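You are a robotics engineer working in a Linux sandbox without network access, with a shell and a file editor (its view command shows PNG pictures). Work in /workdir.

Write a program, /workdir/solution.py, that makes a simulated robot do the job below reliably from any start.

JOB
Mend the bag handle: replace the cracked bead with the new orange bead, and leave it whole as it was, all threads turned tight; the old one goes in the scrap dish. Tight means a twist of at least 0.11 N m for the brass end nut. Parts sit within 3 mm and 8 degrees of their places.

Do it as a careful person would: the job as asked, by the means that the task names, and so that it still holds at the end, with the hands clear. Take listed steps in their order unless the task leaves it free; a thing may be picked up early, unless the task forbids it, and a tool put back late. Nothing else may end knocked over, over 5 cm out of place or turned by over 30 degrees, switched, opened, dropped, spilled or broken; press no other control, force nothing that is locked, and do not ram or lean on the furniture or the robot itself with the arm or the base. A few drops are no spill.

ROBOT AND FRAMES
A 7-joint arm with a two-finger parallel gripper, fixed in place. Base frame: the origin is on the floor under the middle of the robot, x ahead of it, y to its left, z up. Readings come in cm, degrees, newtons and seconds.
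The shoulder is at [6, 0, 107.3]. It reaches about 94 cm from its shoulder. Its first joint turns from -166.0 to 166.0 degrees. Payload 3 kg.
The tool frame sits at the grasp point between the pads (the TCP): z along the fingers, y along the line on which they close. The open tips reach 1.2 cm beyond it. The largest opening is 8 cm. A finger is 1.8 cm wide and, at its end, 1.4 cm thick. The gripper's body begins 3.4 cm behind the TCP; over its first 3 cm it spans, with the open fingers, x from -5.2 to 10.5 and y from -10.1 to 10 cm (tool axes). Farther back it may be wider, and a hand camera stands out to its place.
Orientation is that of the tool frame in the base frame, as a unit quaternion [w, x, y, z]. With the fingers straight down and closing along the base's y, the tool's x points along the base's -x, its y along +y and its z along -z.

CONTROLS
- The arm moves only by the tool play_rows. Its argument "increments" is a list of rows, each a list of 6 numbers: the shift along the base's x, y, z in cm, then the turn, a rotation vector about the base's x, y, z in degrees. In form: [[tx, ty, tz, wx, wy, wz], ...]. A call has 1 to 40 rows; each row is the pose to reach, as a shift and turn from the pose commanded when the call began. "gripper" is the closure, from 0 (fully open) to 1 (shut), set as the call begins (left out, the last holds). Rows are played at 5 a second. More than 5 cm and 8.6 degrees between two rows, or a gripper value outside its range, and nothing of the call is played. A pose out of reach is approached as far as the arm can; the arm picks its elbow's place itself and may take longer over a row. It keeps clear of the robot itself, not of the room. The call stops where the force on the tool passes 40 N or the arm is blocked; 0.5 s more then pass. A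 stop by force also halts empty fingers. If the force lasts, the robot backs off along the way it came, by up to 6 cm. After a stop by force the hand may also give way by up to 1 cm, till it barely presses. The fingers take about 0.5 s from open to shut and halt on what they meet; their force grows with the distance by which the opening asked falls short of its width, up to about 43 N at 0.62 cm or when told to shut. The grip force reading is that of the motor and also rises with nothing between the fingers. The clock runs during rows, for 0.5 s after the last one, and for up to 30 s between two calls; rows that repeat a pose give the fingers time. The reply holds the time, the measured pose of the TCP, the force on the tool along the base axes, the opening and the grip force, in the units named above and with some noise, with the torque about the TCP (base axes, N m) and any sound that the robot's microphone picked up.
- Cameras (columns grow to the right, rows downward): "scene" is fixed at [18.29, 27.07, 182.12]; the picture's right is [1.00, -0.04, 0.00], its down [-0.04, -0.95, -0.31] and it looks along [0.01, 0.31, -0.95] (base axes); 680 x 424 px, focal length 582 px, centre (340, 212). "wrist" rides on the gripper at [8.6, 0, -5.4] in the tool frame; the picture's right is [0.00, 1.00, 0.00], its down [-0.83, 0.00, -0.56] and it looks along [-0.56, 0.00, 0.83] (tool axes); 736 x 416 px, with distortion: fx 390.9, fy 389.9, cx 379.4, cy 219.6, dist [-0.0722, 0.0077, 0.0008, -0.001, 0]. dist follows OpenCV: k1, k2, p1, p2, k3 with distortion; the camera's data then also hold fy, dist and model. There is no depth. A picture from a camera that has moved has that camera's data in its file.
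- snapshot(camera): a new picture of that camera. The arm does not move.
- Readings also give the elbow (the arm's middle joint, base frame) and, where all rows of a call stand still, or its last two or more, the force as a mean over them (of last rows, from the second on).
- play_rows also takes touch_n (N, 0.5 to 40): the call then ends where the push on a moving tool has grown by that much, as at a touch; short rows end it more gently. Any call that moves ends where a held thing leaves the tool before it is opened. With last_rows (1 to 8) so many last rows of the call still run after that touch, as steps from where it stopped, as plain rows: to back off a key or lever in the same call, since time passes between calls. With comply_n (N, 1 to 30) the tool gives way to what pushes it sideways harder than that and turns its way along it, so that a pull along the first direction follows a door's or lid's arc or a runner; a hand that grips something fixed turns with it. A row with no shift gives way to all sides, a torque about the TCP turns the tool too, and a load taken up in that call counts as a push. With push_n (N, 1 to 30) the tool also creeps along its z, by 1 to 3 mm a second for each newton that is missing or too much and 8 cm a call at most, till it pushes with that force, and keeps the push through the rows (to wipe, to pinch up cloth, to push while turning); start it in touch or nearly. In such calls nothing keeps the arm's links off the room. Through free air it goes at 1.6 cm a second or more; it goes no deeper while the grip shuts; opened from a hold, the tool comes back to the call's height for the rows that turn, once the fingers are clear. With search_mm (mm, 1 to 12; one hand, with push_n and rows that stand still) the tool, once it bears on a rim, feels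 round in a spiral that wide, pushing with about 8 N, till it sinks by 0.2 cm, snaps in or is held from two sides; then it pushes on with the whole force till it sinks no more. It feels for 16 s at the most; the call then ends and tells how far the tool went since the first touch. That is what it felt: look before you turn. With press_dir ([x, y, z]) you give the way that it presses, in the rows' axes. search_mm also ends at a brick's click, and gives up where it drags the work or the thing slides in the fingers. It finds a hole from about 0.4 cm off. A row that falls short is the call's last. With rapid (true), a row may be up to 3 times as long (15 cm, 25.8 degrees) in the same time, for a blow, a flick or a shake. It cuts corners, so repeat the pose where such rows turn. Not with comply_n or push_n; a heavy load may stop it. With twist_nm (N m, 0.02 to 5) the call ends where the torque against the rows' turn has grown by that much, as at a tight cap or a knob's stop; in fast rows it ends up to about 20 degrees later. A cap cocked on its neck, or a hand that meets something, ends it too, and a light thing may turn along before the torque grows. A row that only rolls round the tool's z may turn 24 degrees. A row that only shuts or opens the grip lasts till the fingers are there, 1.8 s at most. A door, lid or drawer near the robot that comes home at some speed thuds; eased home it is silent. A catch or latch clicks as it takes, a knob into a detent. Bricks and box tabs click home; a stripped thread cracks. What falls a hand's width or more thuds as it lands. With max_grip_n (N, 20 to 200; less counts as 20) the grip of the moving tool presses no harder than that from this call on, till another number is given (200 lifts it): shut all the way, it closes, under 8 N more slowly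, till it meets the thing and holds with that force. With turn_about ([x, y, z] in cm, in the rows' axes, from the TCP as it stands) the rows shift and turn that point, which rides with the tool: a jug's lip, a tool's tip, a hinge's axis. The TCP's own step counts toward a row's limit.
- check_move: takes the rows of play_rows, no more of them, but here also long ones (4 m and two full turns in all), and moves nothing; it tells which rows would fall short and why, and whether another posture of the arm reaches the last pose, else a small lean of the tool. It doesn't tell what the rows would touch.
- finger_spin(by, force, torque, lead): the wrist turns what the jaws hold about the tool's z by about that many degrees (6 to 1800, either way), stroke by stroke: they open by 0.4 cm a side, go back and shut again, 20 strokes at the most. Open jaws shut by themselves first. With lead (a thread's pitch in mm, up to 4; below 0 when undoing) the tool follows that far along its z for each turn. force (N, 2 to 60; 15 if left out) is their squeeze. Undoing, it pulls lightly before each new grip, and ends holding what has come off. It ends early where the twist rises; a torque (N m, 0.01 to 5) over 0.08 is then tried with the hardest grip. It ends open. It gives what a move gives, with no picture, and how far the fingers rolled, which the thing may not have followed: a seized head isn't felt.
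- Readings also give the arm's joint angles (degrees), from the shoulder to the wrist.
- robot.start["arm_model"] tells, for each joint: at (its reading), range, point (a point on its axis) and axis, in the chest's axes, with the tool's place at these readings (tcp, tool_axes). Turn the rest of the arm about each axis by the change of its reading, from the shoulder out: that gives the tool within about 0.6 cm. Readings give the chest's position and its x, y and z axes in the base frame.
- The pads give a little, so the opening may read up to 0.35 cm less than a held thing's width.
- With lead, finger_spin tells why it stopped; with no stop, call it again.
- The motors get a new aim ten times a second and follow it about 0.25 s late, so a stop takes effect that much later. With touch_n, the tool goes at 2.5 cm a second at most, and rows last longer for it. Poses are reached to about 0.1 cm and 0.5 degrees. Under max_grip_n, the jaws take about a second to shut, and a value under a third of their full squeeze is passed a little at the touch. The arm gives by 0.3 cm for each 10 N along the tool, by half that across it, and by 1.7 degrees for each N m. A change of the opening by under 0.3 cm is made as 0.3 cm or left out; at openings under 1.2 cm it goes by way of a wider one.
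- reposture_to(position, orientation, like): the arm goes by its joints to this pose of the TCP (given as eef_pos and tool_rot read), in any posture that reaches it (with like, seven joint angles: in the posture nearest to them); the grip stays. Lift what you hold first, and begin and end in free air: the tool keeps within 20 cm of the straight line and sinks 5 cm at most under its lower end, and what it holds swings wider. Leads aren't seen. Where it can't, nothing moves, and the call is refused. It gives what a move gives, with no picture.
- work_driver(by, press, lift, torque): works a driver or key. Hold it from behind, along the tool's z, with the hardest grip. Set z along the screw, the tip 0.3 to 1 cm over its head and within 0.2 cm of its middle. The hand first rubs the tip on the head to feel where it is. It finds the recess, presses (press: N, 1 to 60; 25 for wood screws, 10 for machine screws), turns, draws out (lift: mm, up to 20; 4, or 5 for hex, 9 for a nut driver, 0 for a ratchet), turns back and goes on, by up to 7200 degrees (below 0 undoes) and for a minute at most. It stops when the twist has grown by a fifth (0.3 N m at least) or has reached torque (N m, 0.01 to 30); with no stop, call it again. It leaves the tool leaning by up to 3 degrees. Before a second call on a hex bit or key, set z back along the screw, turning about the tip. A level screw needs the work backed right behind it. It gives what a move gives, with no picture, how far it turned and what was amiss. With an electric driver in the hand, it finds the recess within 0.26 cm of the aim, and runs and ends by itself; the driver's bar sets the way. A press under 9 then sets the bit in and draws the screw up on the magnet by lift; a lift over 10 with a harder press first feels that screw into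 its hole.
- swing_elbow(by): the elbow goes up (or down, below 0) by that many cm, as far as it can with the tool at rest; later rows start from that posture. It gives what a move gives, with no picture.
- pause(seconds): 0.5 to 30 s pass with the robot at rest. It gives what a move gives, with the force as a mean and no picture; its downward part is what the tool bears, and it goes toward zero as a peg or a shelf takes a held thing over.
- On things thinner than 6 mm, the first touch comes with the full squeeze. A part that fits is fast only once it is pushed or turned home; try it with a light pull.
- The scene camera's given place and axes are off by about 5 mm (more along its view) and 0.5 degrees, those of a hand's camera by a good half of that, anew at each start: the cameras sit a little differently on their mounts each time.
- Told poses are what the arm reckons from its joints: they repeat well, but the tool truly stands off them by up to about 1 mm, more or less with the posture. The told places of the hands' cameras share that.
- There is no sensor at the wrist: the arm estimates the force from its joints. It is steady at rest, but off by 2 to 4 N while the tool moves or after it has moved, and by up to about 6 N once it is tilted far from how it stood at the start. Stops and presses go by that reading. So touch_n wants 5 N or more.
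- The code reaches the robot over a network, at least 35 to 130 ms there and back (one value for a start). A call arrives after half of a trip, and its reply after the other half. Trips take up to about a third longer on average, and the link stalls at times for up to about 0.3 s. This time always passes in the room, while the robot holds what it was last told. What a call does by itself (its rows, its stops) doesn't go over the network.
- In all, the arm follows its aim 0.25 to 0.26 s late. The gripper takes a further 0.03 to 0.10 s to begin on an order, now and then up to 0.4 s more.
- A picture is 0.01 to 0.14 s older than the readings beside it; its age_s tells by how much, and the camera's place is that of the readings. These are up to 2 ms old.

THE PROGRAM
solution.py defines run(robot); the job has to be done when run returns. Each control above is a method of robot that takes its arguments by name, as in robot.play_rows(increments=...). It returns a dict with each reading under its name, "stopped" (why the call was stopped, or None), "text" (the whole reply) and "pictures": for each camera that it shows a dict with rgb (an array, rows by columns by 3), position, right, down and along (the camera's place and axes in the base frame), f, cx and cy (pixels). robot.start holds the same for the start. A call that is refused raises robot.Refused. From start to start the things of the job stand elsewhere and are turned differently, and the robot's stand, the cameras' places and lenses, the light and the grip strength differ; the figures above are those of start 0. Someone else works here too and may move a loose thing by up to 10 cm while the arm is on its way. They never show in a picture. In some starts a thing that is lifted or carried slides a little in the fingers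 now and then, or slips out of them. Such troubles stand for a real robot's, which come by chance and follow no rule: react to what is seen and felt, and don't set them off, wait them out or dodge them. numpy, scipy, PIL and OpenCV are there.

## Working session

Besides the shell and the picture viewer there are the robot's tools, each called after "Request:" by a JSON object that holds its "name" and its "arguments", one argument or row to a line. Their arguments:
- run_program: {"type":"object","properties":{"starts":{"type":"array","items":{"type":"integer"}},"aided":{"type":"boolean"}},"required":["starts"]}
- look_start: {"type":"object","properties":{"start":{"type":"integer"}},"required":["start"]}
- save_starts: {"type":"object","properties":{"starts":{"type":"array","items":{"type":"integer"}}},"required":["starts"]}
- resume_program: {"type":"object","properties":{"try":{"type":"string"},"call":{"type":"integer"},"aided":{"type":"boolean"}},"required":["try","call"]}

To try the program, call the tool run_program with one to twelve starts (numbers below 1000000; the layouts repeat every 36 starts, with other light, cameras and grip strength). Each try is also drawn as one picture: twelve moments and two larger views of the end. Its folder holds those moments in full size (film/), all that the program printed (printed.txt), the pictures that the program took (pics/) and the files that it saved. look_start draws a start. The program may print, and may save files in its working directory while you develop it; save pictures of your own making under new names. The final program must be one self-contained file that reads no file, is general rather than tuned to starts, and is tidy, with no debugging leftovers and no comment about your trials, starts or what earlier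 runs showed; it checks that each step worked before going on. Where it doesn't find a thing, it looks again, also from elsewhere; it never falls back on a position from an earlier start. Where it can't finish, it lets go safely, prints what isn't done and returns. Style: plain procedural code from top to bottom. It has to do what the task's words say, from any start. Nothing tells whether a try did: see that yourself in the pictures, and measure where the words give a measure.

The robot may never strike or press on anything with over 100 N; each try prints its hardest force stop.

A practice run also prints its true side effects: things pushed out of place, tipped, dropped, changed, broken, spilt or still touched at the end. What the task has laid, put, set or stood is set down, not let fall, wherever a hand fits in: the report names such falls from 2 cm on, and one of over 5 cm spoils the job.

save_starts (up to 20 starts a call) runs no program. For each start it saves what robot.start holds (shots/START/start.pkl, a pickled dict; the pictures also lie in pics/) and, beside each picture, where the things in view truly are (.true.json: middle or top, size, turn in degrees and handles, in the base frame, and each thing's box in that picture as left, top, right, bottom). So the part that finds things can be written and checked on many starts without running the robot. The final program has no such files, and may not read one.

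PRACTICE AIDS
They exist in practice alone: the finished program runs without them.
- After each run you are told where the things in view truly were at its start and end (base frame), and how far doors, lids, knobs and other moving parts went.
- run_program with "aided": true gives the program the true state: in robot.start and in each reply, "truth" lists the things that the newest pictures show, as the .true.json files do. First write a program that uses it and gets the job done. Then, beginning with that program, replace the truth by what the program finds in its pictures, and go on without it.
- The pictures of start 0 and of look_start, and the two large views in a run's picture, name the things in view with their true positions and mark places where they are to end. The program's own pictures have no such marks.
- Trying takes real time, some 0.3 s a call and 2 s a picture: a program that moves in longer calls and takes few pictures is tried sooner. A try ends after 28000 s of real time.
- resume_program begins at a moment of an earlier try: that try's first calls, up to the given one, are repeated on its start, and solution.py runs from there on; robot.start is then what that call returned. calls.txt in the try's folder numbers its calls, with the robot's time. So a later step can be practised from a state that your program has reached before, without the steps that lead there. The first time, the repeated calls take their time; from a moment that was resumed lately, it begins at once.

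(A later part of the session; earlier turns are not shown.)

View /workdir/tmp/g0.png

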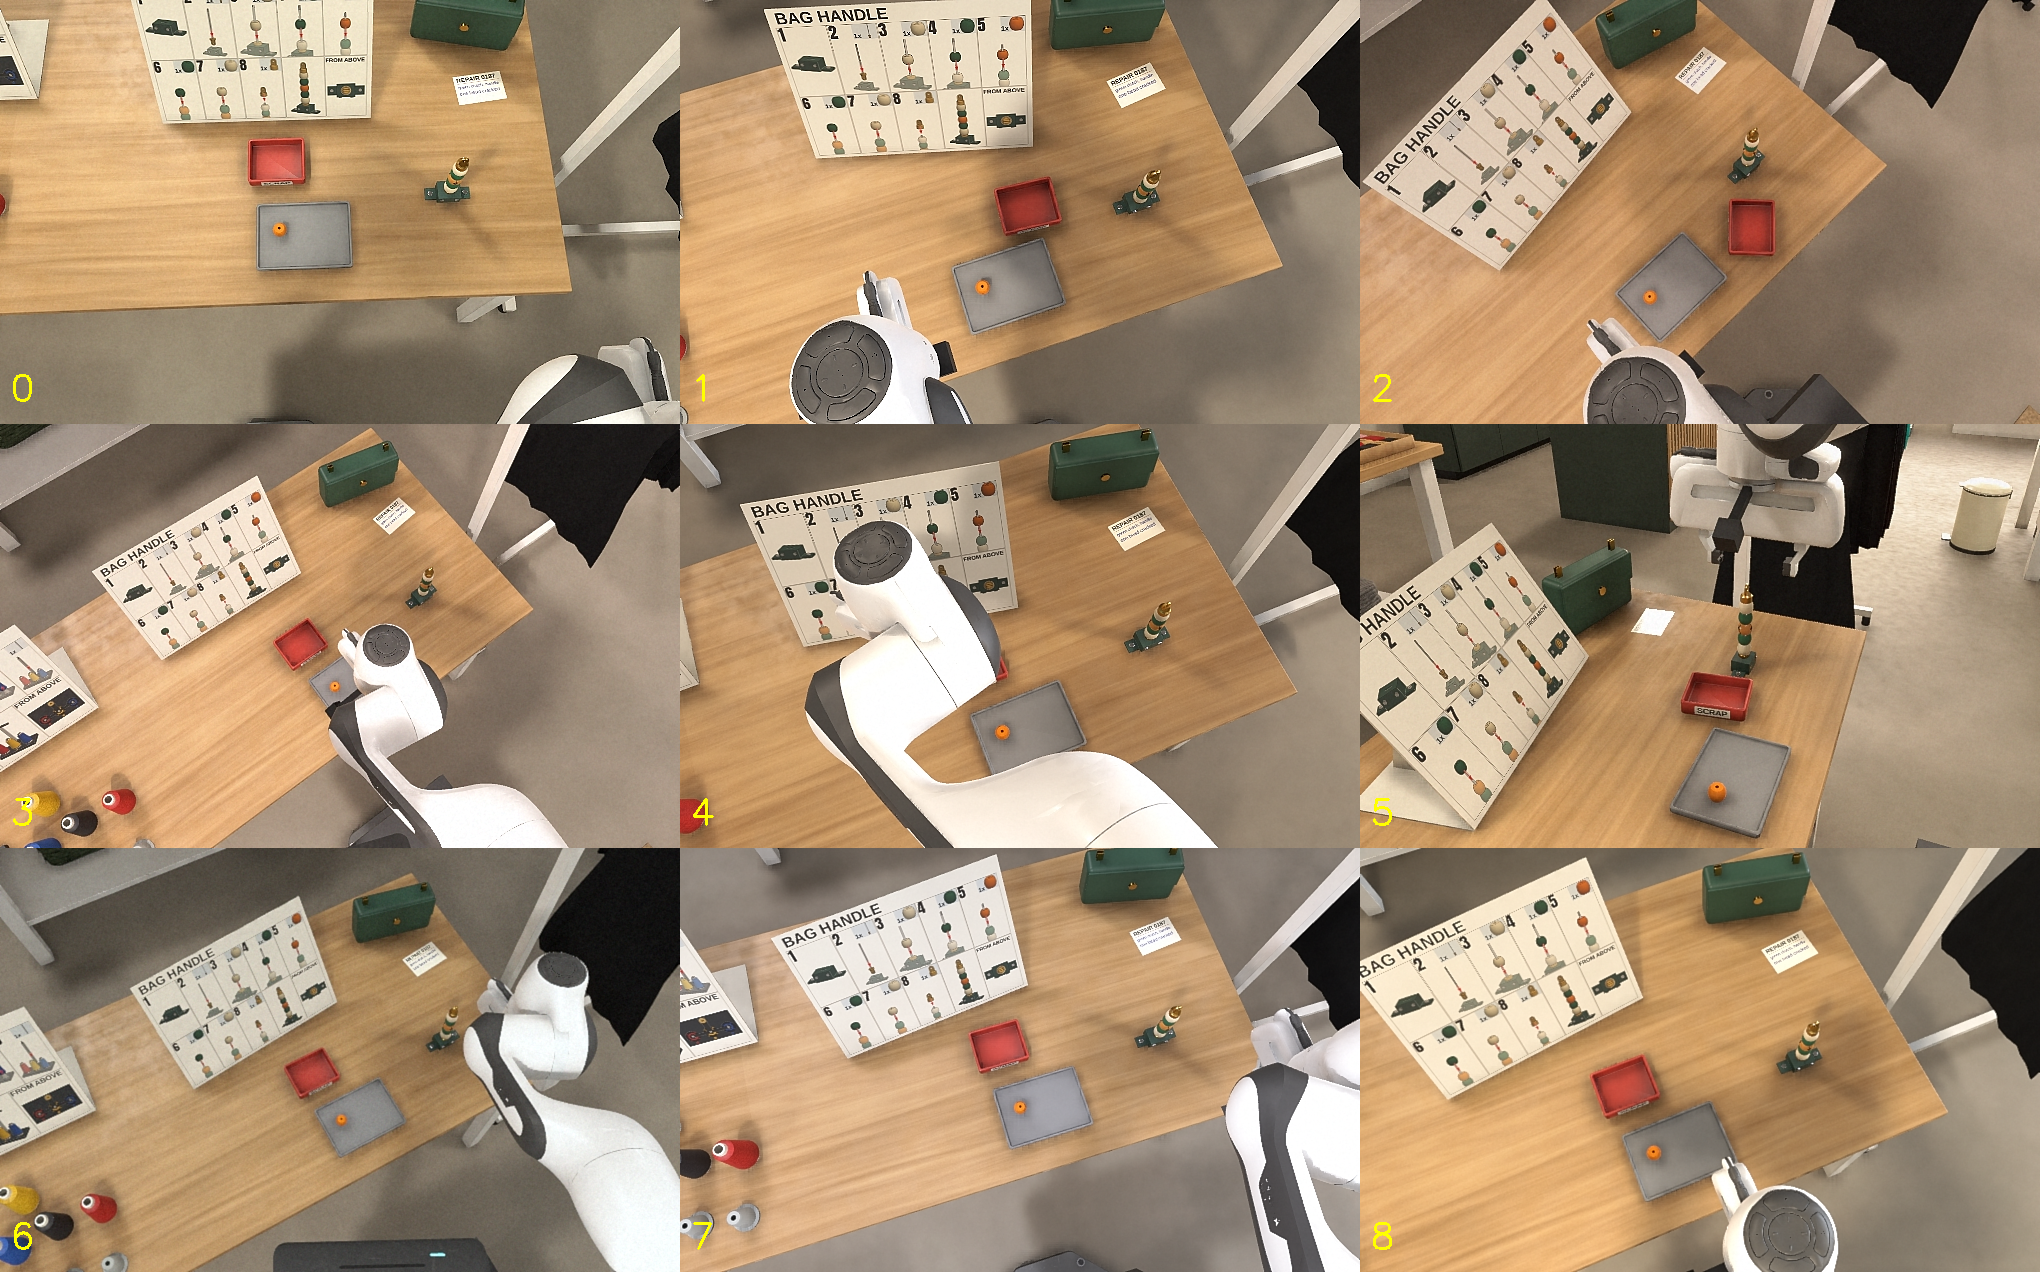

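View /workdir/tmp/g1.png

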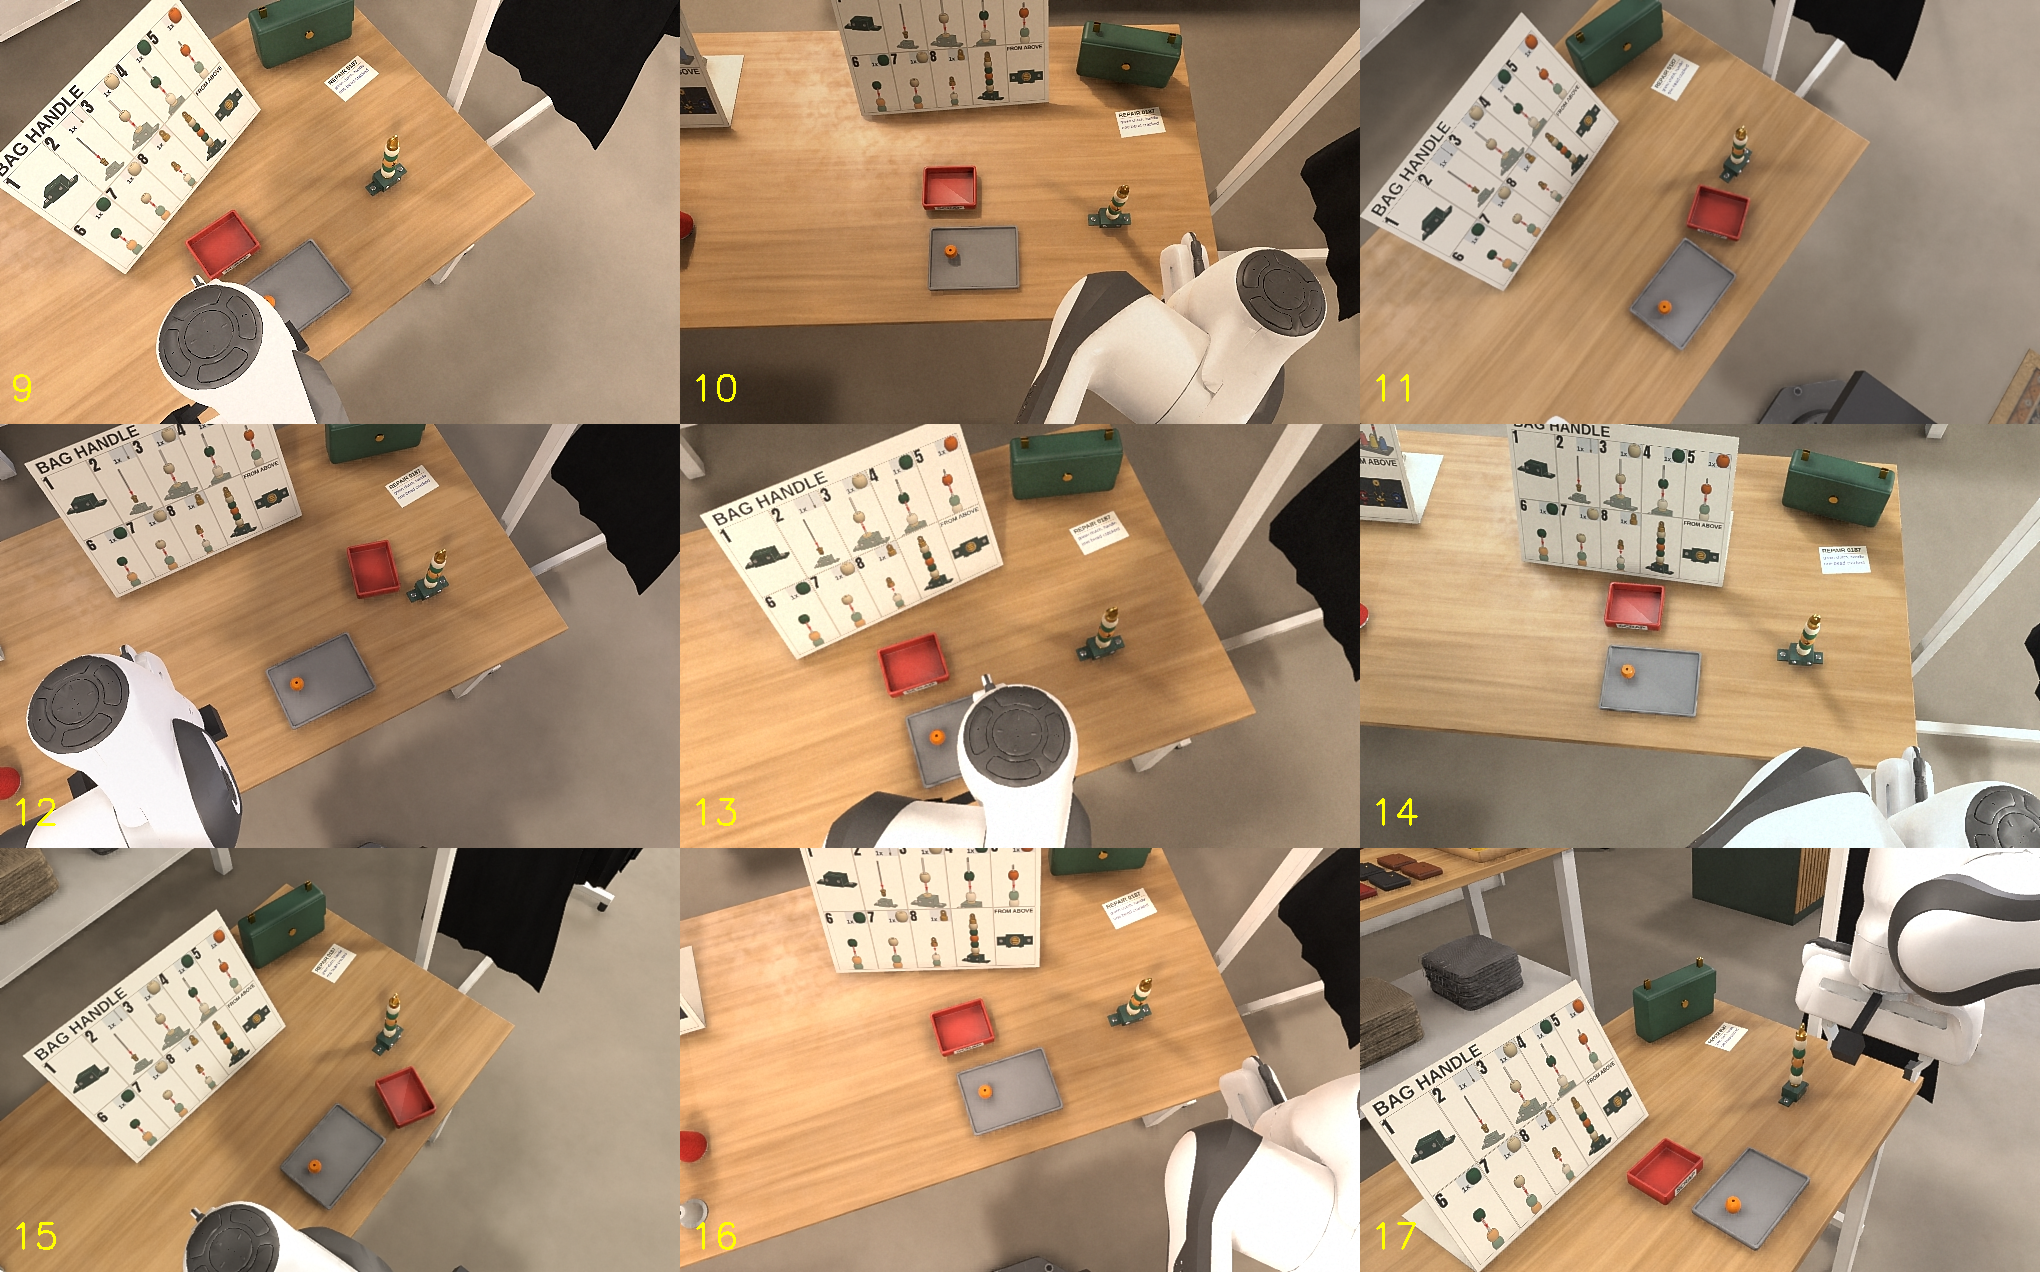

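View /workdir/tmp/g2.png

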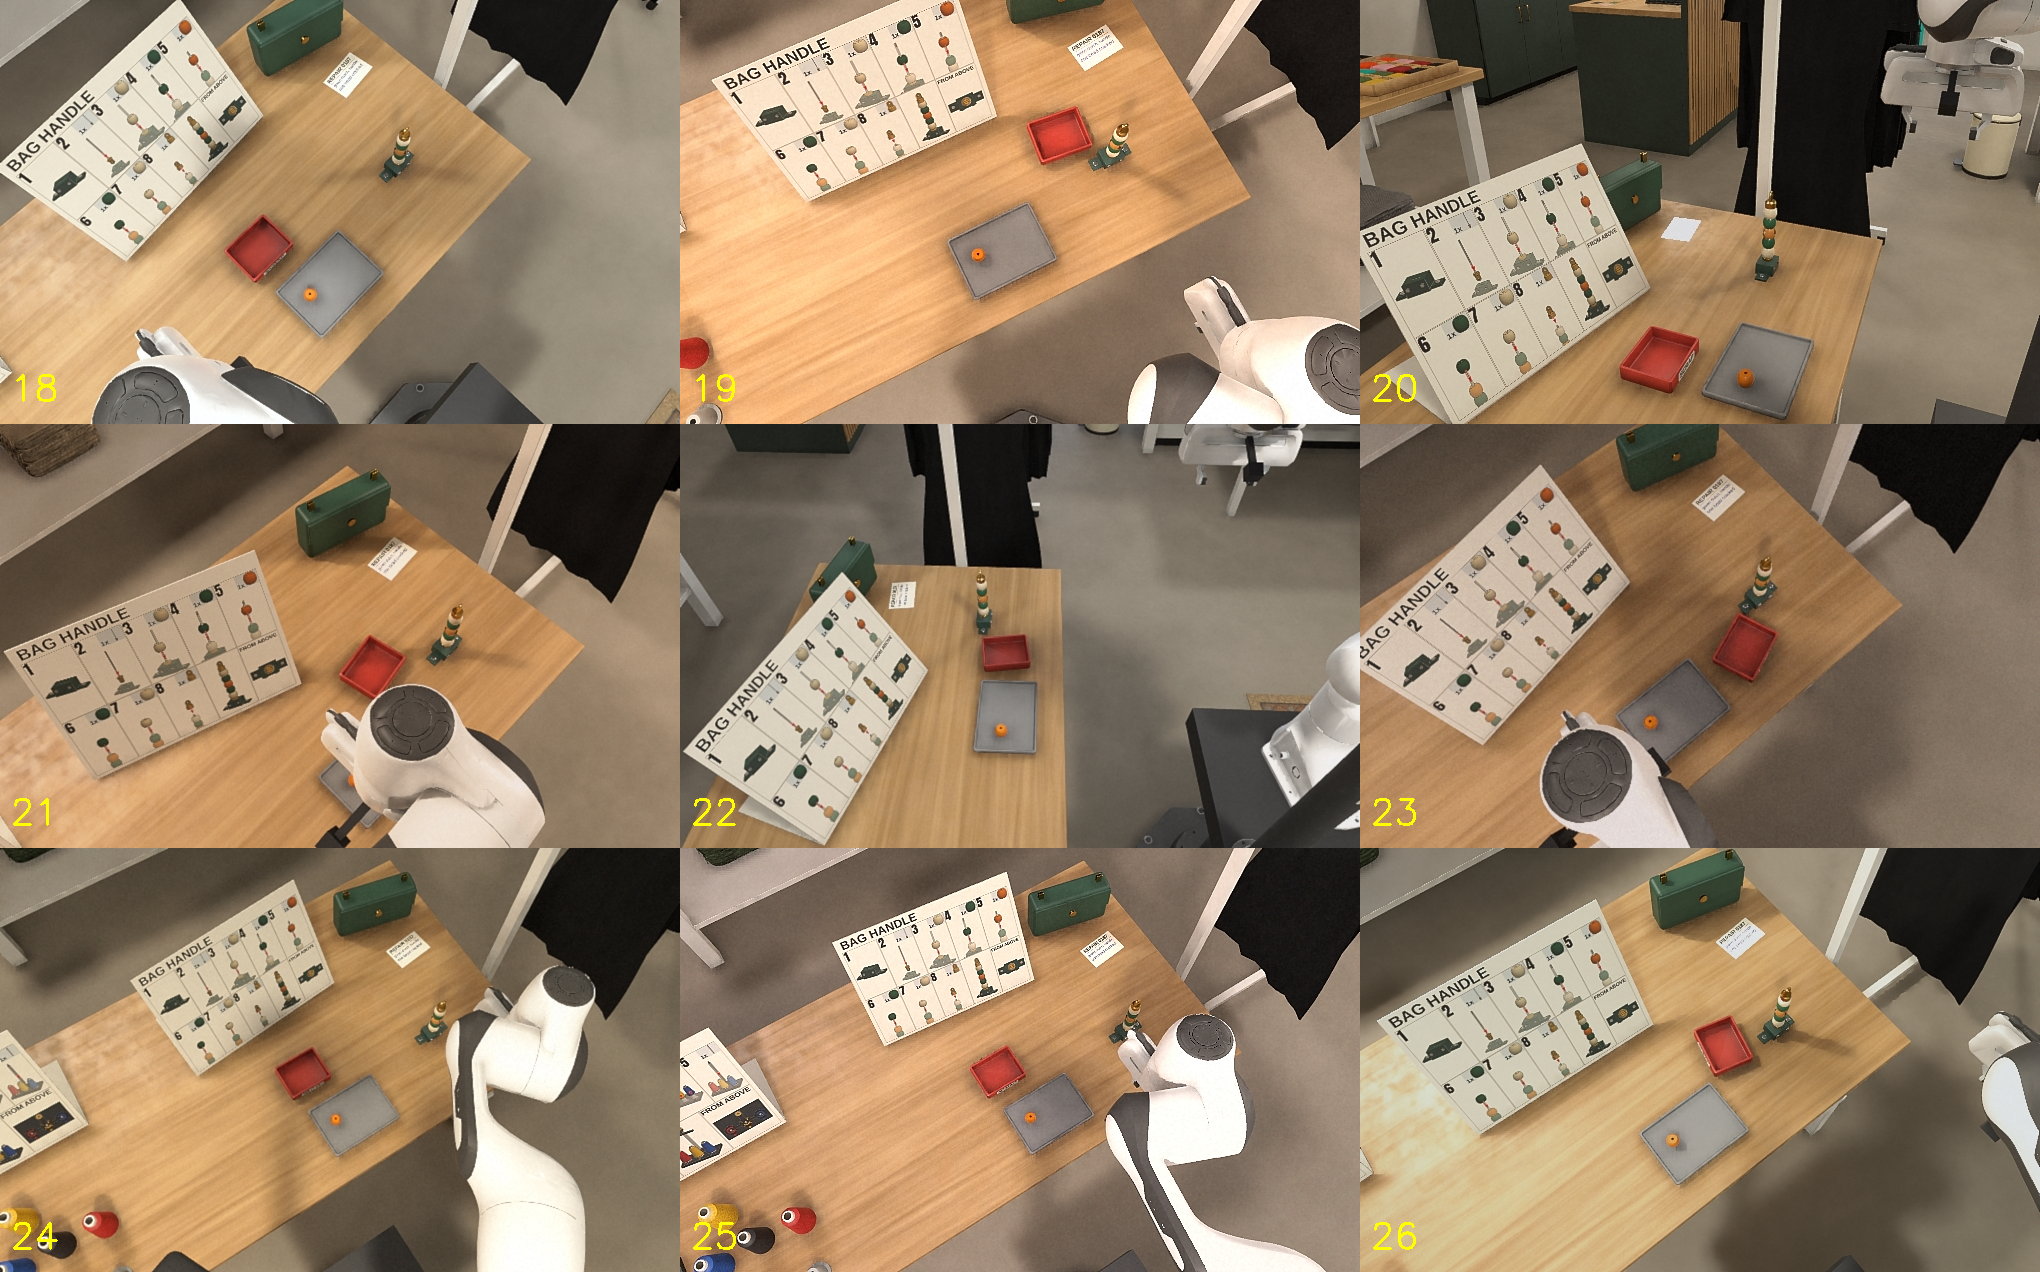

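View /workdir/tmp/g3.png

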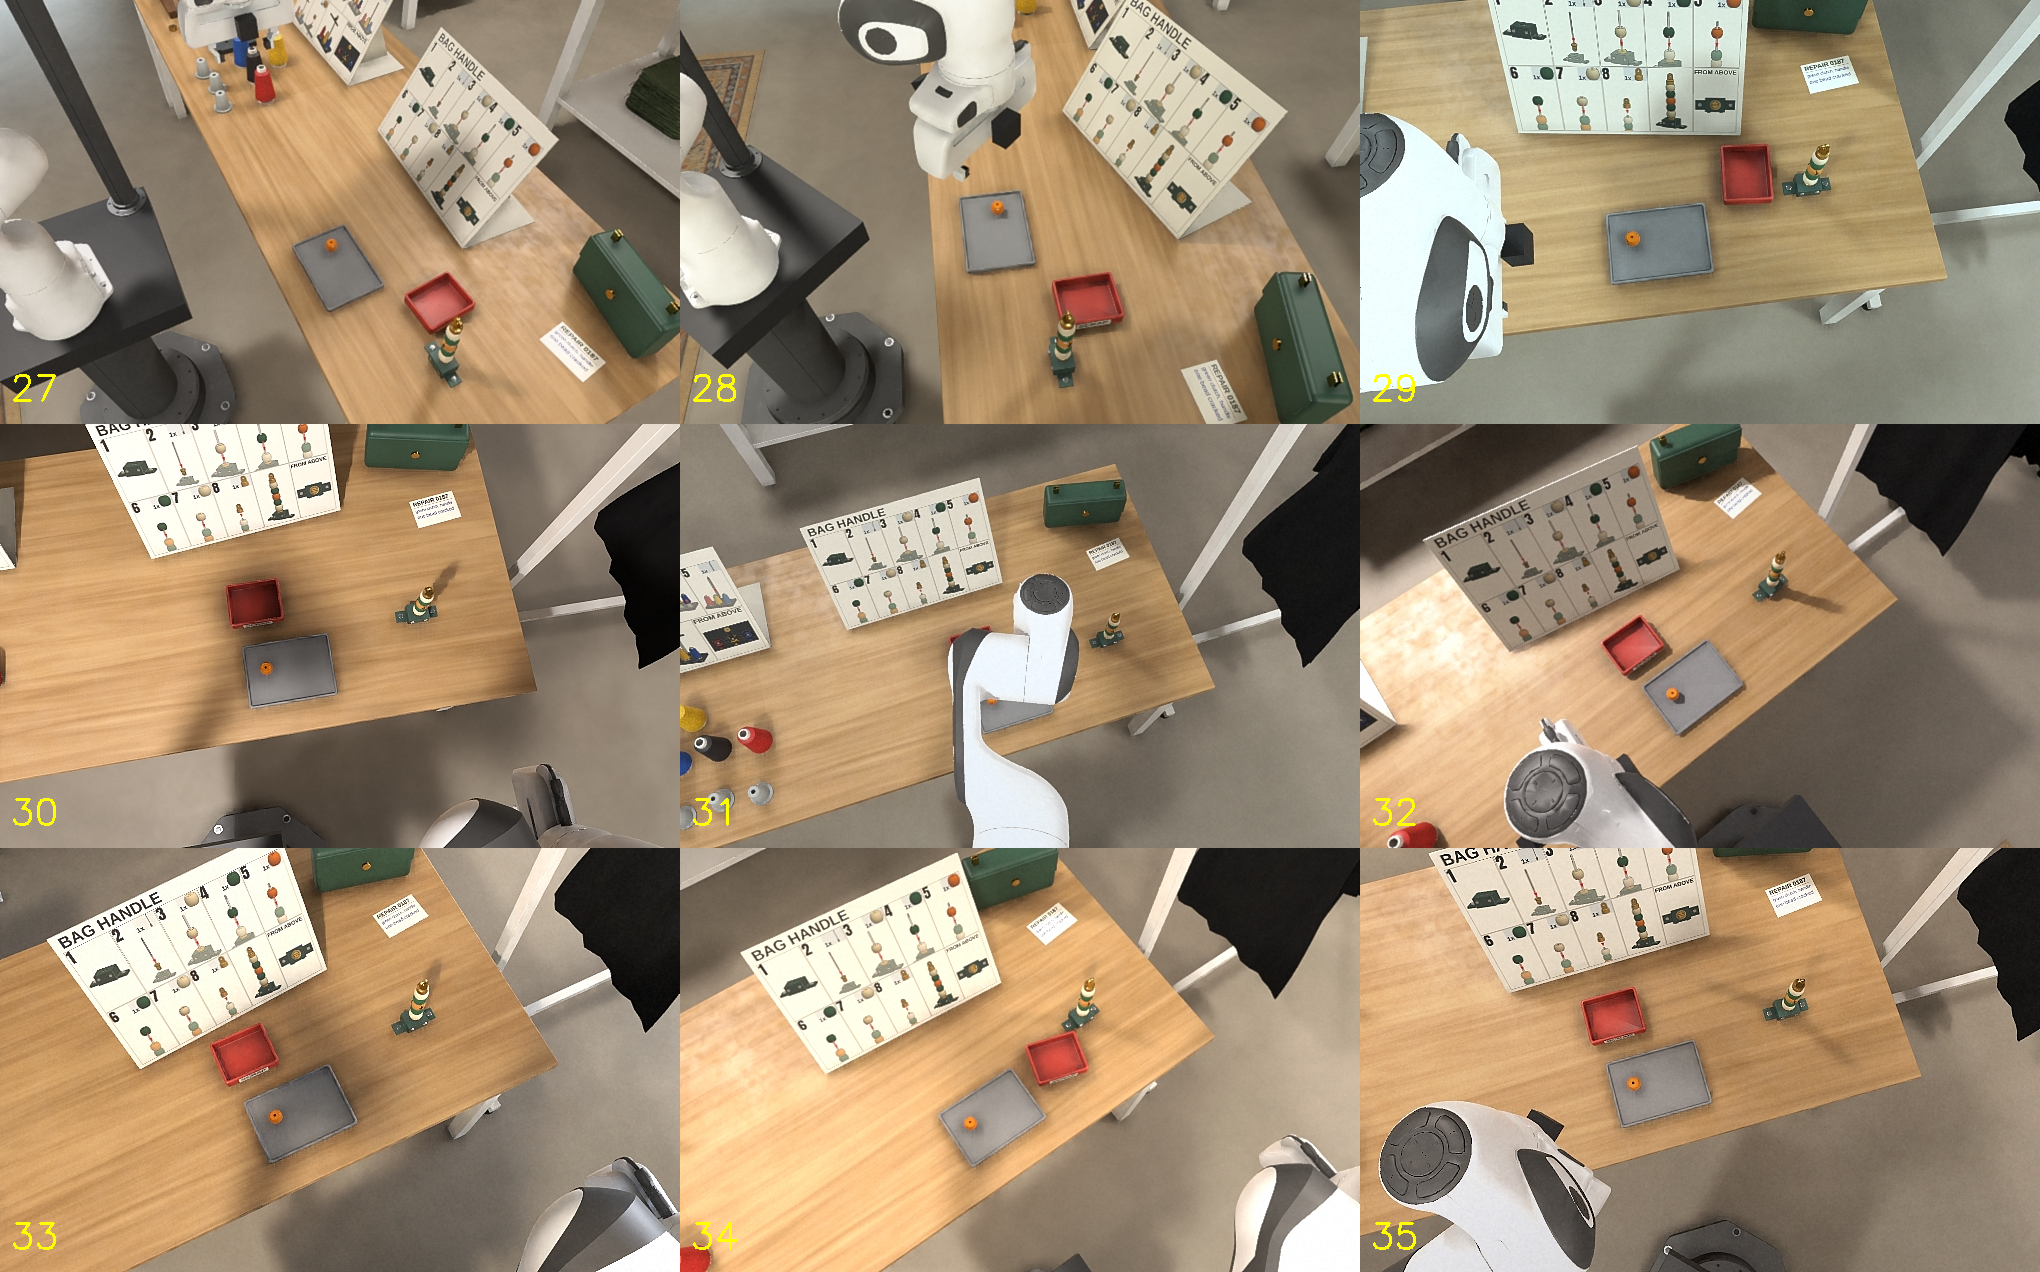

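```bash
cd /workdir
cat > tmp/kin.py <<'E'
import pickle,numpy as np
from scipy.spatial.transform import Rotation as Rot
def fk(m,q):
    R=np.eye(3);t=np.zeros(3);pts=[];axs=[]
    for i in range(7):
        p=R@np.array(m['point'][i])+t;a=R@np.array(m['axis'][i]);a/=np.linalg.norm(a)
        pts.append(p);axs.append(a)
        D=Rot.from_rotvec(a*np.radians(q[i]-m['at'][i])).as_matrix()
        R=D@R;t=D@(t-p)+p
    return R@np.array(m['tcp'])+t,R@np.array(m['tool_axes']).T,np.array(pts),np.array(axs)
if __name__=='__main__':
    for s in (0,1,5):
        d=pickle.load(open(f'shots/{s}/start.pkl','rb'));m=d['arm_model']
        p,R,P,A=fk(m,[0]*7);np.set_printoptions(precision=2,suppress=True);print(p,R,P,A,m['range'],sep='\n')
E
python3 tmp/kin.py | head -24
python3 - <<'E'
import pickle,cv2,numpy as np
def crop(s,b,k):
    im=pickle.load(open(f'/workdir/shots/{s}/start.pkl','rb'))['pictures']['scene']['rgb']
    return cv2.resize(im[b[1]:b[3],b[0]:b[2],::-1],None,fx=k,fy=k,interpolation=cv2.INTER_CUBIC)
cv2.imwrite('/workdir/tmp/c.png',np.hstack([crop(5,(290,0,500,270),2.5),crop(28,(180,0,390,270),2.5)]))
E
```

```text
[-2.8   0.   90.71]
[[ 1. -0.  0.]
 [ 0.  1. -0.]
 [-0.  0.  1.]]
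[[ 6.    0.    0.  ]
 [ 6.    0.    0.  ]
 [ 6.    0.   31.61]
 [14.25 -0.   31.6 ]
 [ 6.    0.   70.  ]
 [ 6.    0.   70.  ]
 [-2.79 -0.   80.71]]
[[ 0.  0.  1.]
 [ 0.  1.  0.]
 [ 0.  0.  1.]
 [ 0.  1. -0.]
 [ 0. -0.  1.]
 [-0.  1.  0.]
 [ 0. -0.  1.]]
[[-164.0, 164.0], [-99.0, 99.0], [-164.0, 164.0], [6.0, 174.0], [-164.0, 164.0], [-33.0, 179.0], [-209.0, 119.0]]
[-2.79  0.   90.7 ]
[[ 1.  0.  0.]
 [-0.  1. -0.]
 [-0.  0.  1.]]
[[ 6.    0.    0.  ]
```

View /workdir/tmp/c.png

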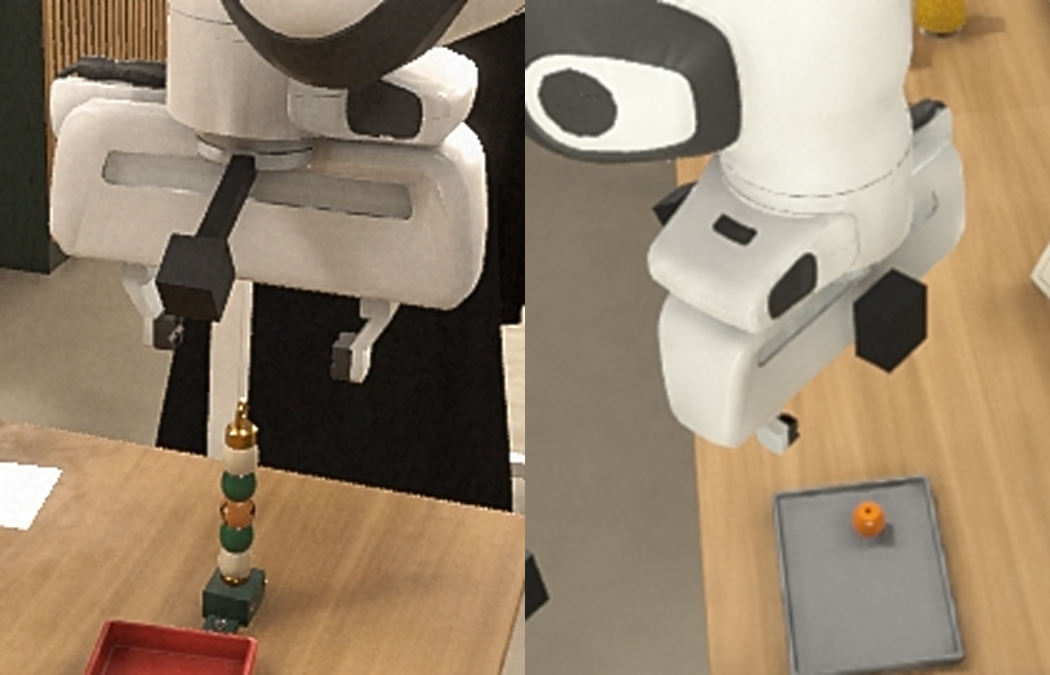

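```bash
cd /workdir; mkdir -p dev; cat > dev/lib0.py <<'E'
import numpy as np, cv2, pickle
from scipy.spatial.transform import Rotation as Rot, Slerp
np.set_printoptions(precision=2,suppress=True,linewidth=200)
S={}
def frame(az,tilt):
    a,t=np.radians([az,tilt]);u=np.array([np.cos(a),np.sin(a),0]);up=np.array([0,0,1.])
    x=np.cos(t)*u+np.sin(t)*up;z=np.sin(t)*u-np.cos(t)*up
    return np.column_stack([x,np.cross(z,x),z])
def quat(R):
    q=Rot.from_matrix(R).as_quat();return [float(q[3]),*map(float,q[:3])]
def rot(r):
    w,x,y,z=r['tool_rot'];return Rot.from_quat([x,y,z,w]).as_matrix()
def show(tag,r):
    print(tag,'t',r['time_s'],'p',r['eef_pos'],'F',r['wrist_force'],'T',r['wrist_torque'],'gap',r['finger_gap'],r['gripper_force'],'q',r['joint angles'],'stop',r['stopped'],list(r['pictures']))
def init(robot):
    S['r']=robot.start;S['p']=np.array(robot.start['eef_pos']);S['R']=rot(robot.start);S['n']=0
def sync(r):
    S['r']=r;S['p']=np.array(r['eef_pos']);S['R']=rot(r)
def go(robot,p,R=None,step=3.,astep=7.,hold=1,tag='go',**kw):
    R=S['R'] if R is None else R;p=np.array(p,float)
    d=p-S['p'];w=np.degrees(Rot.from_matrix(R@S['R'].T).as_rotvec())
    n=int(max(1,np.ceil(np.linalg.norm(d)/step),np.ceil(np.linalg.norm(w)/astep)))
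    rows=[list(np.r_[d,w]*min(1,(i+1)/n)) for i in range(n+hold)]
    r=robot.play_rows(increments=rows,**kw)
    if r['stopped']: sync(r);print(r['text'])
    else: S['r']=r;S['p']=p;S['R']=R
    show(tag,r);return r
def post(robot,p,R,like=None):
    kw={'like':like} if like is not None else {}
    r=robot.reposture_to(position=list(map(float,p)),orientation=quat(R),**kw);sync(r);show('post',r);return r
def snap(robot,cam='wrist',name=None):
    r=robot.snapshot(camera=cam);pic=r['pictures'][cam]
    S['n']+=1
    pickle.dump(r,open(f"s{S['n']:03d}_{name or cam}.pkl",'wb'))
    return pic
def truth(r,name):
    return [np.array(t.get('centre',t.get('top'))) for t in r['truth'] if t['name']==name]
E
cat > dev/t1.py <<'E'
def run(robot):
    init(robot)
    print(robot.start['truth'])
    H=np.array([40.5,65,0]);az=62
    r=post(robot,[30,45,105],frame(az,45),like=[62,-20,0,130,0,20,-180]);print(r['text'])
    R=frame(az,45)
    r=go(robot,H+[0,0,90]-R[:,2]*10,R);print(r['text']);snap(robot)
    go(robot,H+[0,0,90]-R[:,2]*3,R);snap(robot)
    R=frame(az,80)
    go(robot,H+[0,0,90]-R[:,2]*9,R);snap(robot)
    go(robot,H+[0,0,86]-R[:,2]*5,R);snap(robot);snap(robot,'scene')
    go(robot,H+[0,0,100]-R[:,2]*9,frame(az,45))
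    go(robot,H+[0,0,95],frame(az,0));snap(robot)
    go(robot,H+[0,0,92],frame(az,0));snap(robot)
    go(robot,H+[0,0,100],frame(az,0))
    go(robot,[8,58.5,100],frame(az+30,0));snap(robot)
    go(robot,[8,58.5,85],frame(az+30,0));snap(robot)
    go(robot,[8,58.5,78],frame(az+30,0));snap(robot)
    go(robot,[8,58.5,100],frame(az+30,0))
E
cat dev/lib0.py dev/t1.py > solution.py
```

```text
(no output)
```

Request:
{"name": "run_program", "arguments": {
  "starts": [0],
  "aided": true
}}

```text
start 0: the program ran to its end; ended at 28 s after 23 calls; force stops 0; side effects: none; picture: runs/004_start0/film.png
truly, at the start (base frame, cm): cream bead middle [40.5, 65.0, 78.3], turned 0.0 degrees; green bead middle [40.5, 65.0, 80.5], turned 0.0 degrees; orange bead middle [8.0, 58.5, 75.6], turned 0.0 degrees; green bead middle [40.5, 65.0, 84.9], turned 0.0 degrees; cream bead middle [40.5, 65.0, 87.1], turned 0.0 degrees; brass end nut middle [40.5, 65.0, 89.8], turned 0.0 degrees; cracked bead middle [40.5, 65.0, 82.7], turned 0.0 degrees; scrap dish top [7.5, 72.5, 74.5], turned 0.0 degrees
truly, at the end (base frame, cm): cream bead middle [40.5, 65.0, 78.3], turned 0.0 degrees; green bead middle [40.5, 65.0, 80.5], turned 0.0 degrees; orange bead middle [8.0, 58.6, 75.6], turned 0.0 degrees; green bead middle [40.5, 65.0, 84.9], turned 0.0 degrees; cream bead middle [40.5, 65.0, 87.1], turned 0.0 degrees; brass end nut middle [40.5, 65.0, 89.8], turned 0.0 degrees; cracked bead middle [40.5, 65.0, 82.7], turned 0.0 degrees; bead tray middle [12.5, 57.6, 74.5], turned 0.0 degrees; scrap dish middle [7.5, 72.5, 75.3], turned 0.0 degrees; bag handle leaflet middle [5.6, 91.5, 87.3], turned 0.0 degrees
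orce: [0.9, -2.7, 0.5]
wrist_torque: [0.26, -0.04, 0.21]
finger_gap: 7.99
gripper_force: 0.1
joint angles: [59.0, -12.4, -0.9, 156.8, -16.1, -9.7, -167.0]
elbow: [6.81, 1.0, 139.89]
chest position: [0.01, -0.01, 107.29]
chest axes: [[1.0, 0.0, 0.0], [0.0, 1.0, 0.0], [0.0, 0.0, 1.0]]
go t 7.6 p [37.08, 58.84, 97.04] F [-0.6, -1.2, -0.1] T [0.04, -0.17, -0.12] gap 7.99 0.0 q [60.2, 20.5, 3.7, 128.3, 8.8, -13.9, -188.2] stop None []
time_s: 7.6
eef_pos: [37.08, 58.84, 97.04]
tool_rot: [-0.198, 0.792, 0.475, 0.328]
wrist_force: [-0.6, -1.2, -0.1]
wrist_torque: [0.04, -0.17, -0.12]
finger_gap: 7.99
gripper_force: 0.0
joint angles: [60.2, 20.5, 3.7, 128.3, 8.8, -13.9, -188.2]
elbow: [14.8, 16.59, 134.0]
joints allow a turn about the tool's z of: [360.0, -120.0]
chest position: [0.01, -0.01, 107.29]
chest axes: [[1.0, 0.0, 0.0], [0.0, 1.0, 0.0], [0.0, 0.0, 1.0]]
go t 9.1 p [39.47, 63.21, 92.06] F [0.3, -2.3, -0.4] T [0.12, 0.06, -0.02] gap 7.99 0.1 q [61.0, 32.9, 2.6, 116.5, 7.2, -14.5, -187.1] stop None []
go t 10.2 p [38.46, 61.37, 91.96] F [0.3, -1.3, -0.3] T [0.13, 0.06, 0.04] gap 7.99 0.0 q [62.5, 34.8, -0.1, 122.3, 1.0, -32.6, -180.6] stop None []
go t 11.8 p [40.34, 64.87, 87.31] F [0.2, -1.2, -1.2] T [0.29, -0.07, 0.13] gap 7.99 0.0 q [62.8, 45.5, -0.7, 110.8, 0.4, -31.8, -179.8] stop None []
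go t 14.1 p [38.45, 61.32, 102.04] F [-0.7, 0.1, -0.6] T [0.06, -0.01, -0.17] gap 7.99 0.0 q [59.9, 18.9, 2.3, 107.6, -1.4, 32.8, -179.1] stop None []
go t 16.0 p [41.35, 66.79, 97.29] F [-1.3, -1.4, -0.3] T [0.02, -0.01, 0.0] gap 7.99 0.1 q [61.7, 65.7, 1.3, 26.8, -1.0, 98.6, -179.9] stop None []
go t 17.3 p [41.36, 66.74, 94.3] F [-0.3, -2.0, -0.1] T [0.18, 0.11, -0.02] gap 7.99 0.0 q [61.6, 61.4, 1.1, 39.2, -0.8, 90.7, -179.9] stop None []
go t 18.4 p [41.3, 66.72, 98.12] F [0.1, -1.6, -0.1] T [0.03, 0.1, 0.01] gap 7.99 0.0 q [61.6, 65.0, 1.7, 26.9, -1.4, 99.0, -179.8] stop None []
go t 21.9 p [8.73, 60.17, 98.11] F [-0.8, -1.4, -0.7] T [0.27, 0.0, -0.04] gap 7.99 0.2 q [76.7, 20.8, 12.1, 102.4, -5.1, 68.1, -181.1] stop None []
go t 23.9 p [8.82, 60.17, 83.06] F [-0.8, -0.7, -0.6] T [0.01, 0.11, 0.09] gap 7.99 0.1 q [77.8, 34.2, 10.4, 105.9, -8.4, 51.6, -179.1] stop None []
go t 25.4 p [8.83, 60.26, 76.38] F [0.8, -3.0, 6.2] T [0.21, 0.41, 0.13] gap 7.99 0.1 q [77.6, 42.3, 10.3, 103.9, -10.7, 45.8, -178.0] stop None []
go t 27.9 p [8.79, 60.19, 98.1] F [-1.1, -0.5, -0.7] T [0.0, 0.03, 0.16] gap 7.99 0.0 q [76.5, 21.0, 12.5, 102.3, -5.5, 68.3, -180.9] stop None []
```

```bash
cd /workdir; ls runs/004_start0 runs/004_start0/pics | head -60; cat > tmp/mont.py <<'E'
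import sys,cv2,numpy as np
out,cols,scale=sys.argv[1],int(sys.argv[2]),float(sys.argv[3])
ims=[cv2.imread(f) for f in sys.argv[4:]]
h=max(i.shape[0] for i in ims);w=max(i.shape[1] for i in ims)
L=[]
for f,i in zip(sys.argv[4:],ims):
    c=np.zeros((h,w,3),np.uint8);c[:i.shape[0],:i.shape[1]]=i
    c=cv2.resize(c,None,fx=scale,fy=scale,interpolation=cv2.INTER_AREA if scale<1 else cv2.INTER_CUBIC)
    cv2.putText(c,f.split('/')[-1][:-4],(4,14),0,0.45,(0,255,255),1);L.append(c)
while len(L)%cols:L.append(np.zeros_like(L[0]))
cv2.imwrite(out,np.vstack([np.hstack(L[i:i+cols]) for i in range(0,len(L),cols)]))
E
python3 tmp/mont.py tmp/m.png 2 1 $(ls runs/004_start0/pics/*wrist.png | grep -v 000_ | head -8)
```

```text
runs/004_start0:
calls.txt
film
film.png
pics
printed.txt
s001_wrist.pkl
s002_wrist.pkl
s003_wrist.pkl
s004_wrist.pkl
s005_scene.pkl
s006_wrist.pkl
s007_wrist.pkl
s008_wrist.pkl
s009_wrist.pkl
s010_wrist.pkl
solution.py

runs/004_start0/pics:
000_scene.json
000_scene.png
000_wrist.json
000_wrist.png
004_wrist.json
004_wrist.png
006_wrist.json
006_wrist.png
008_wrist.json
008_wrist.png
011_wrist.json
011_wrist.png
012_scene.json
012_scene.png
015_wrist.json
015_wrist.png
018_wrist.json
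018_wrist.png
021_wrist.json
021_wrist.png
024_wrist.json
024_wrist.png
026_wrist.json
026_wrist.png
```

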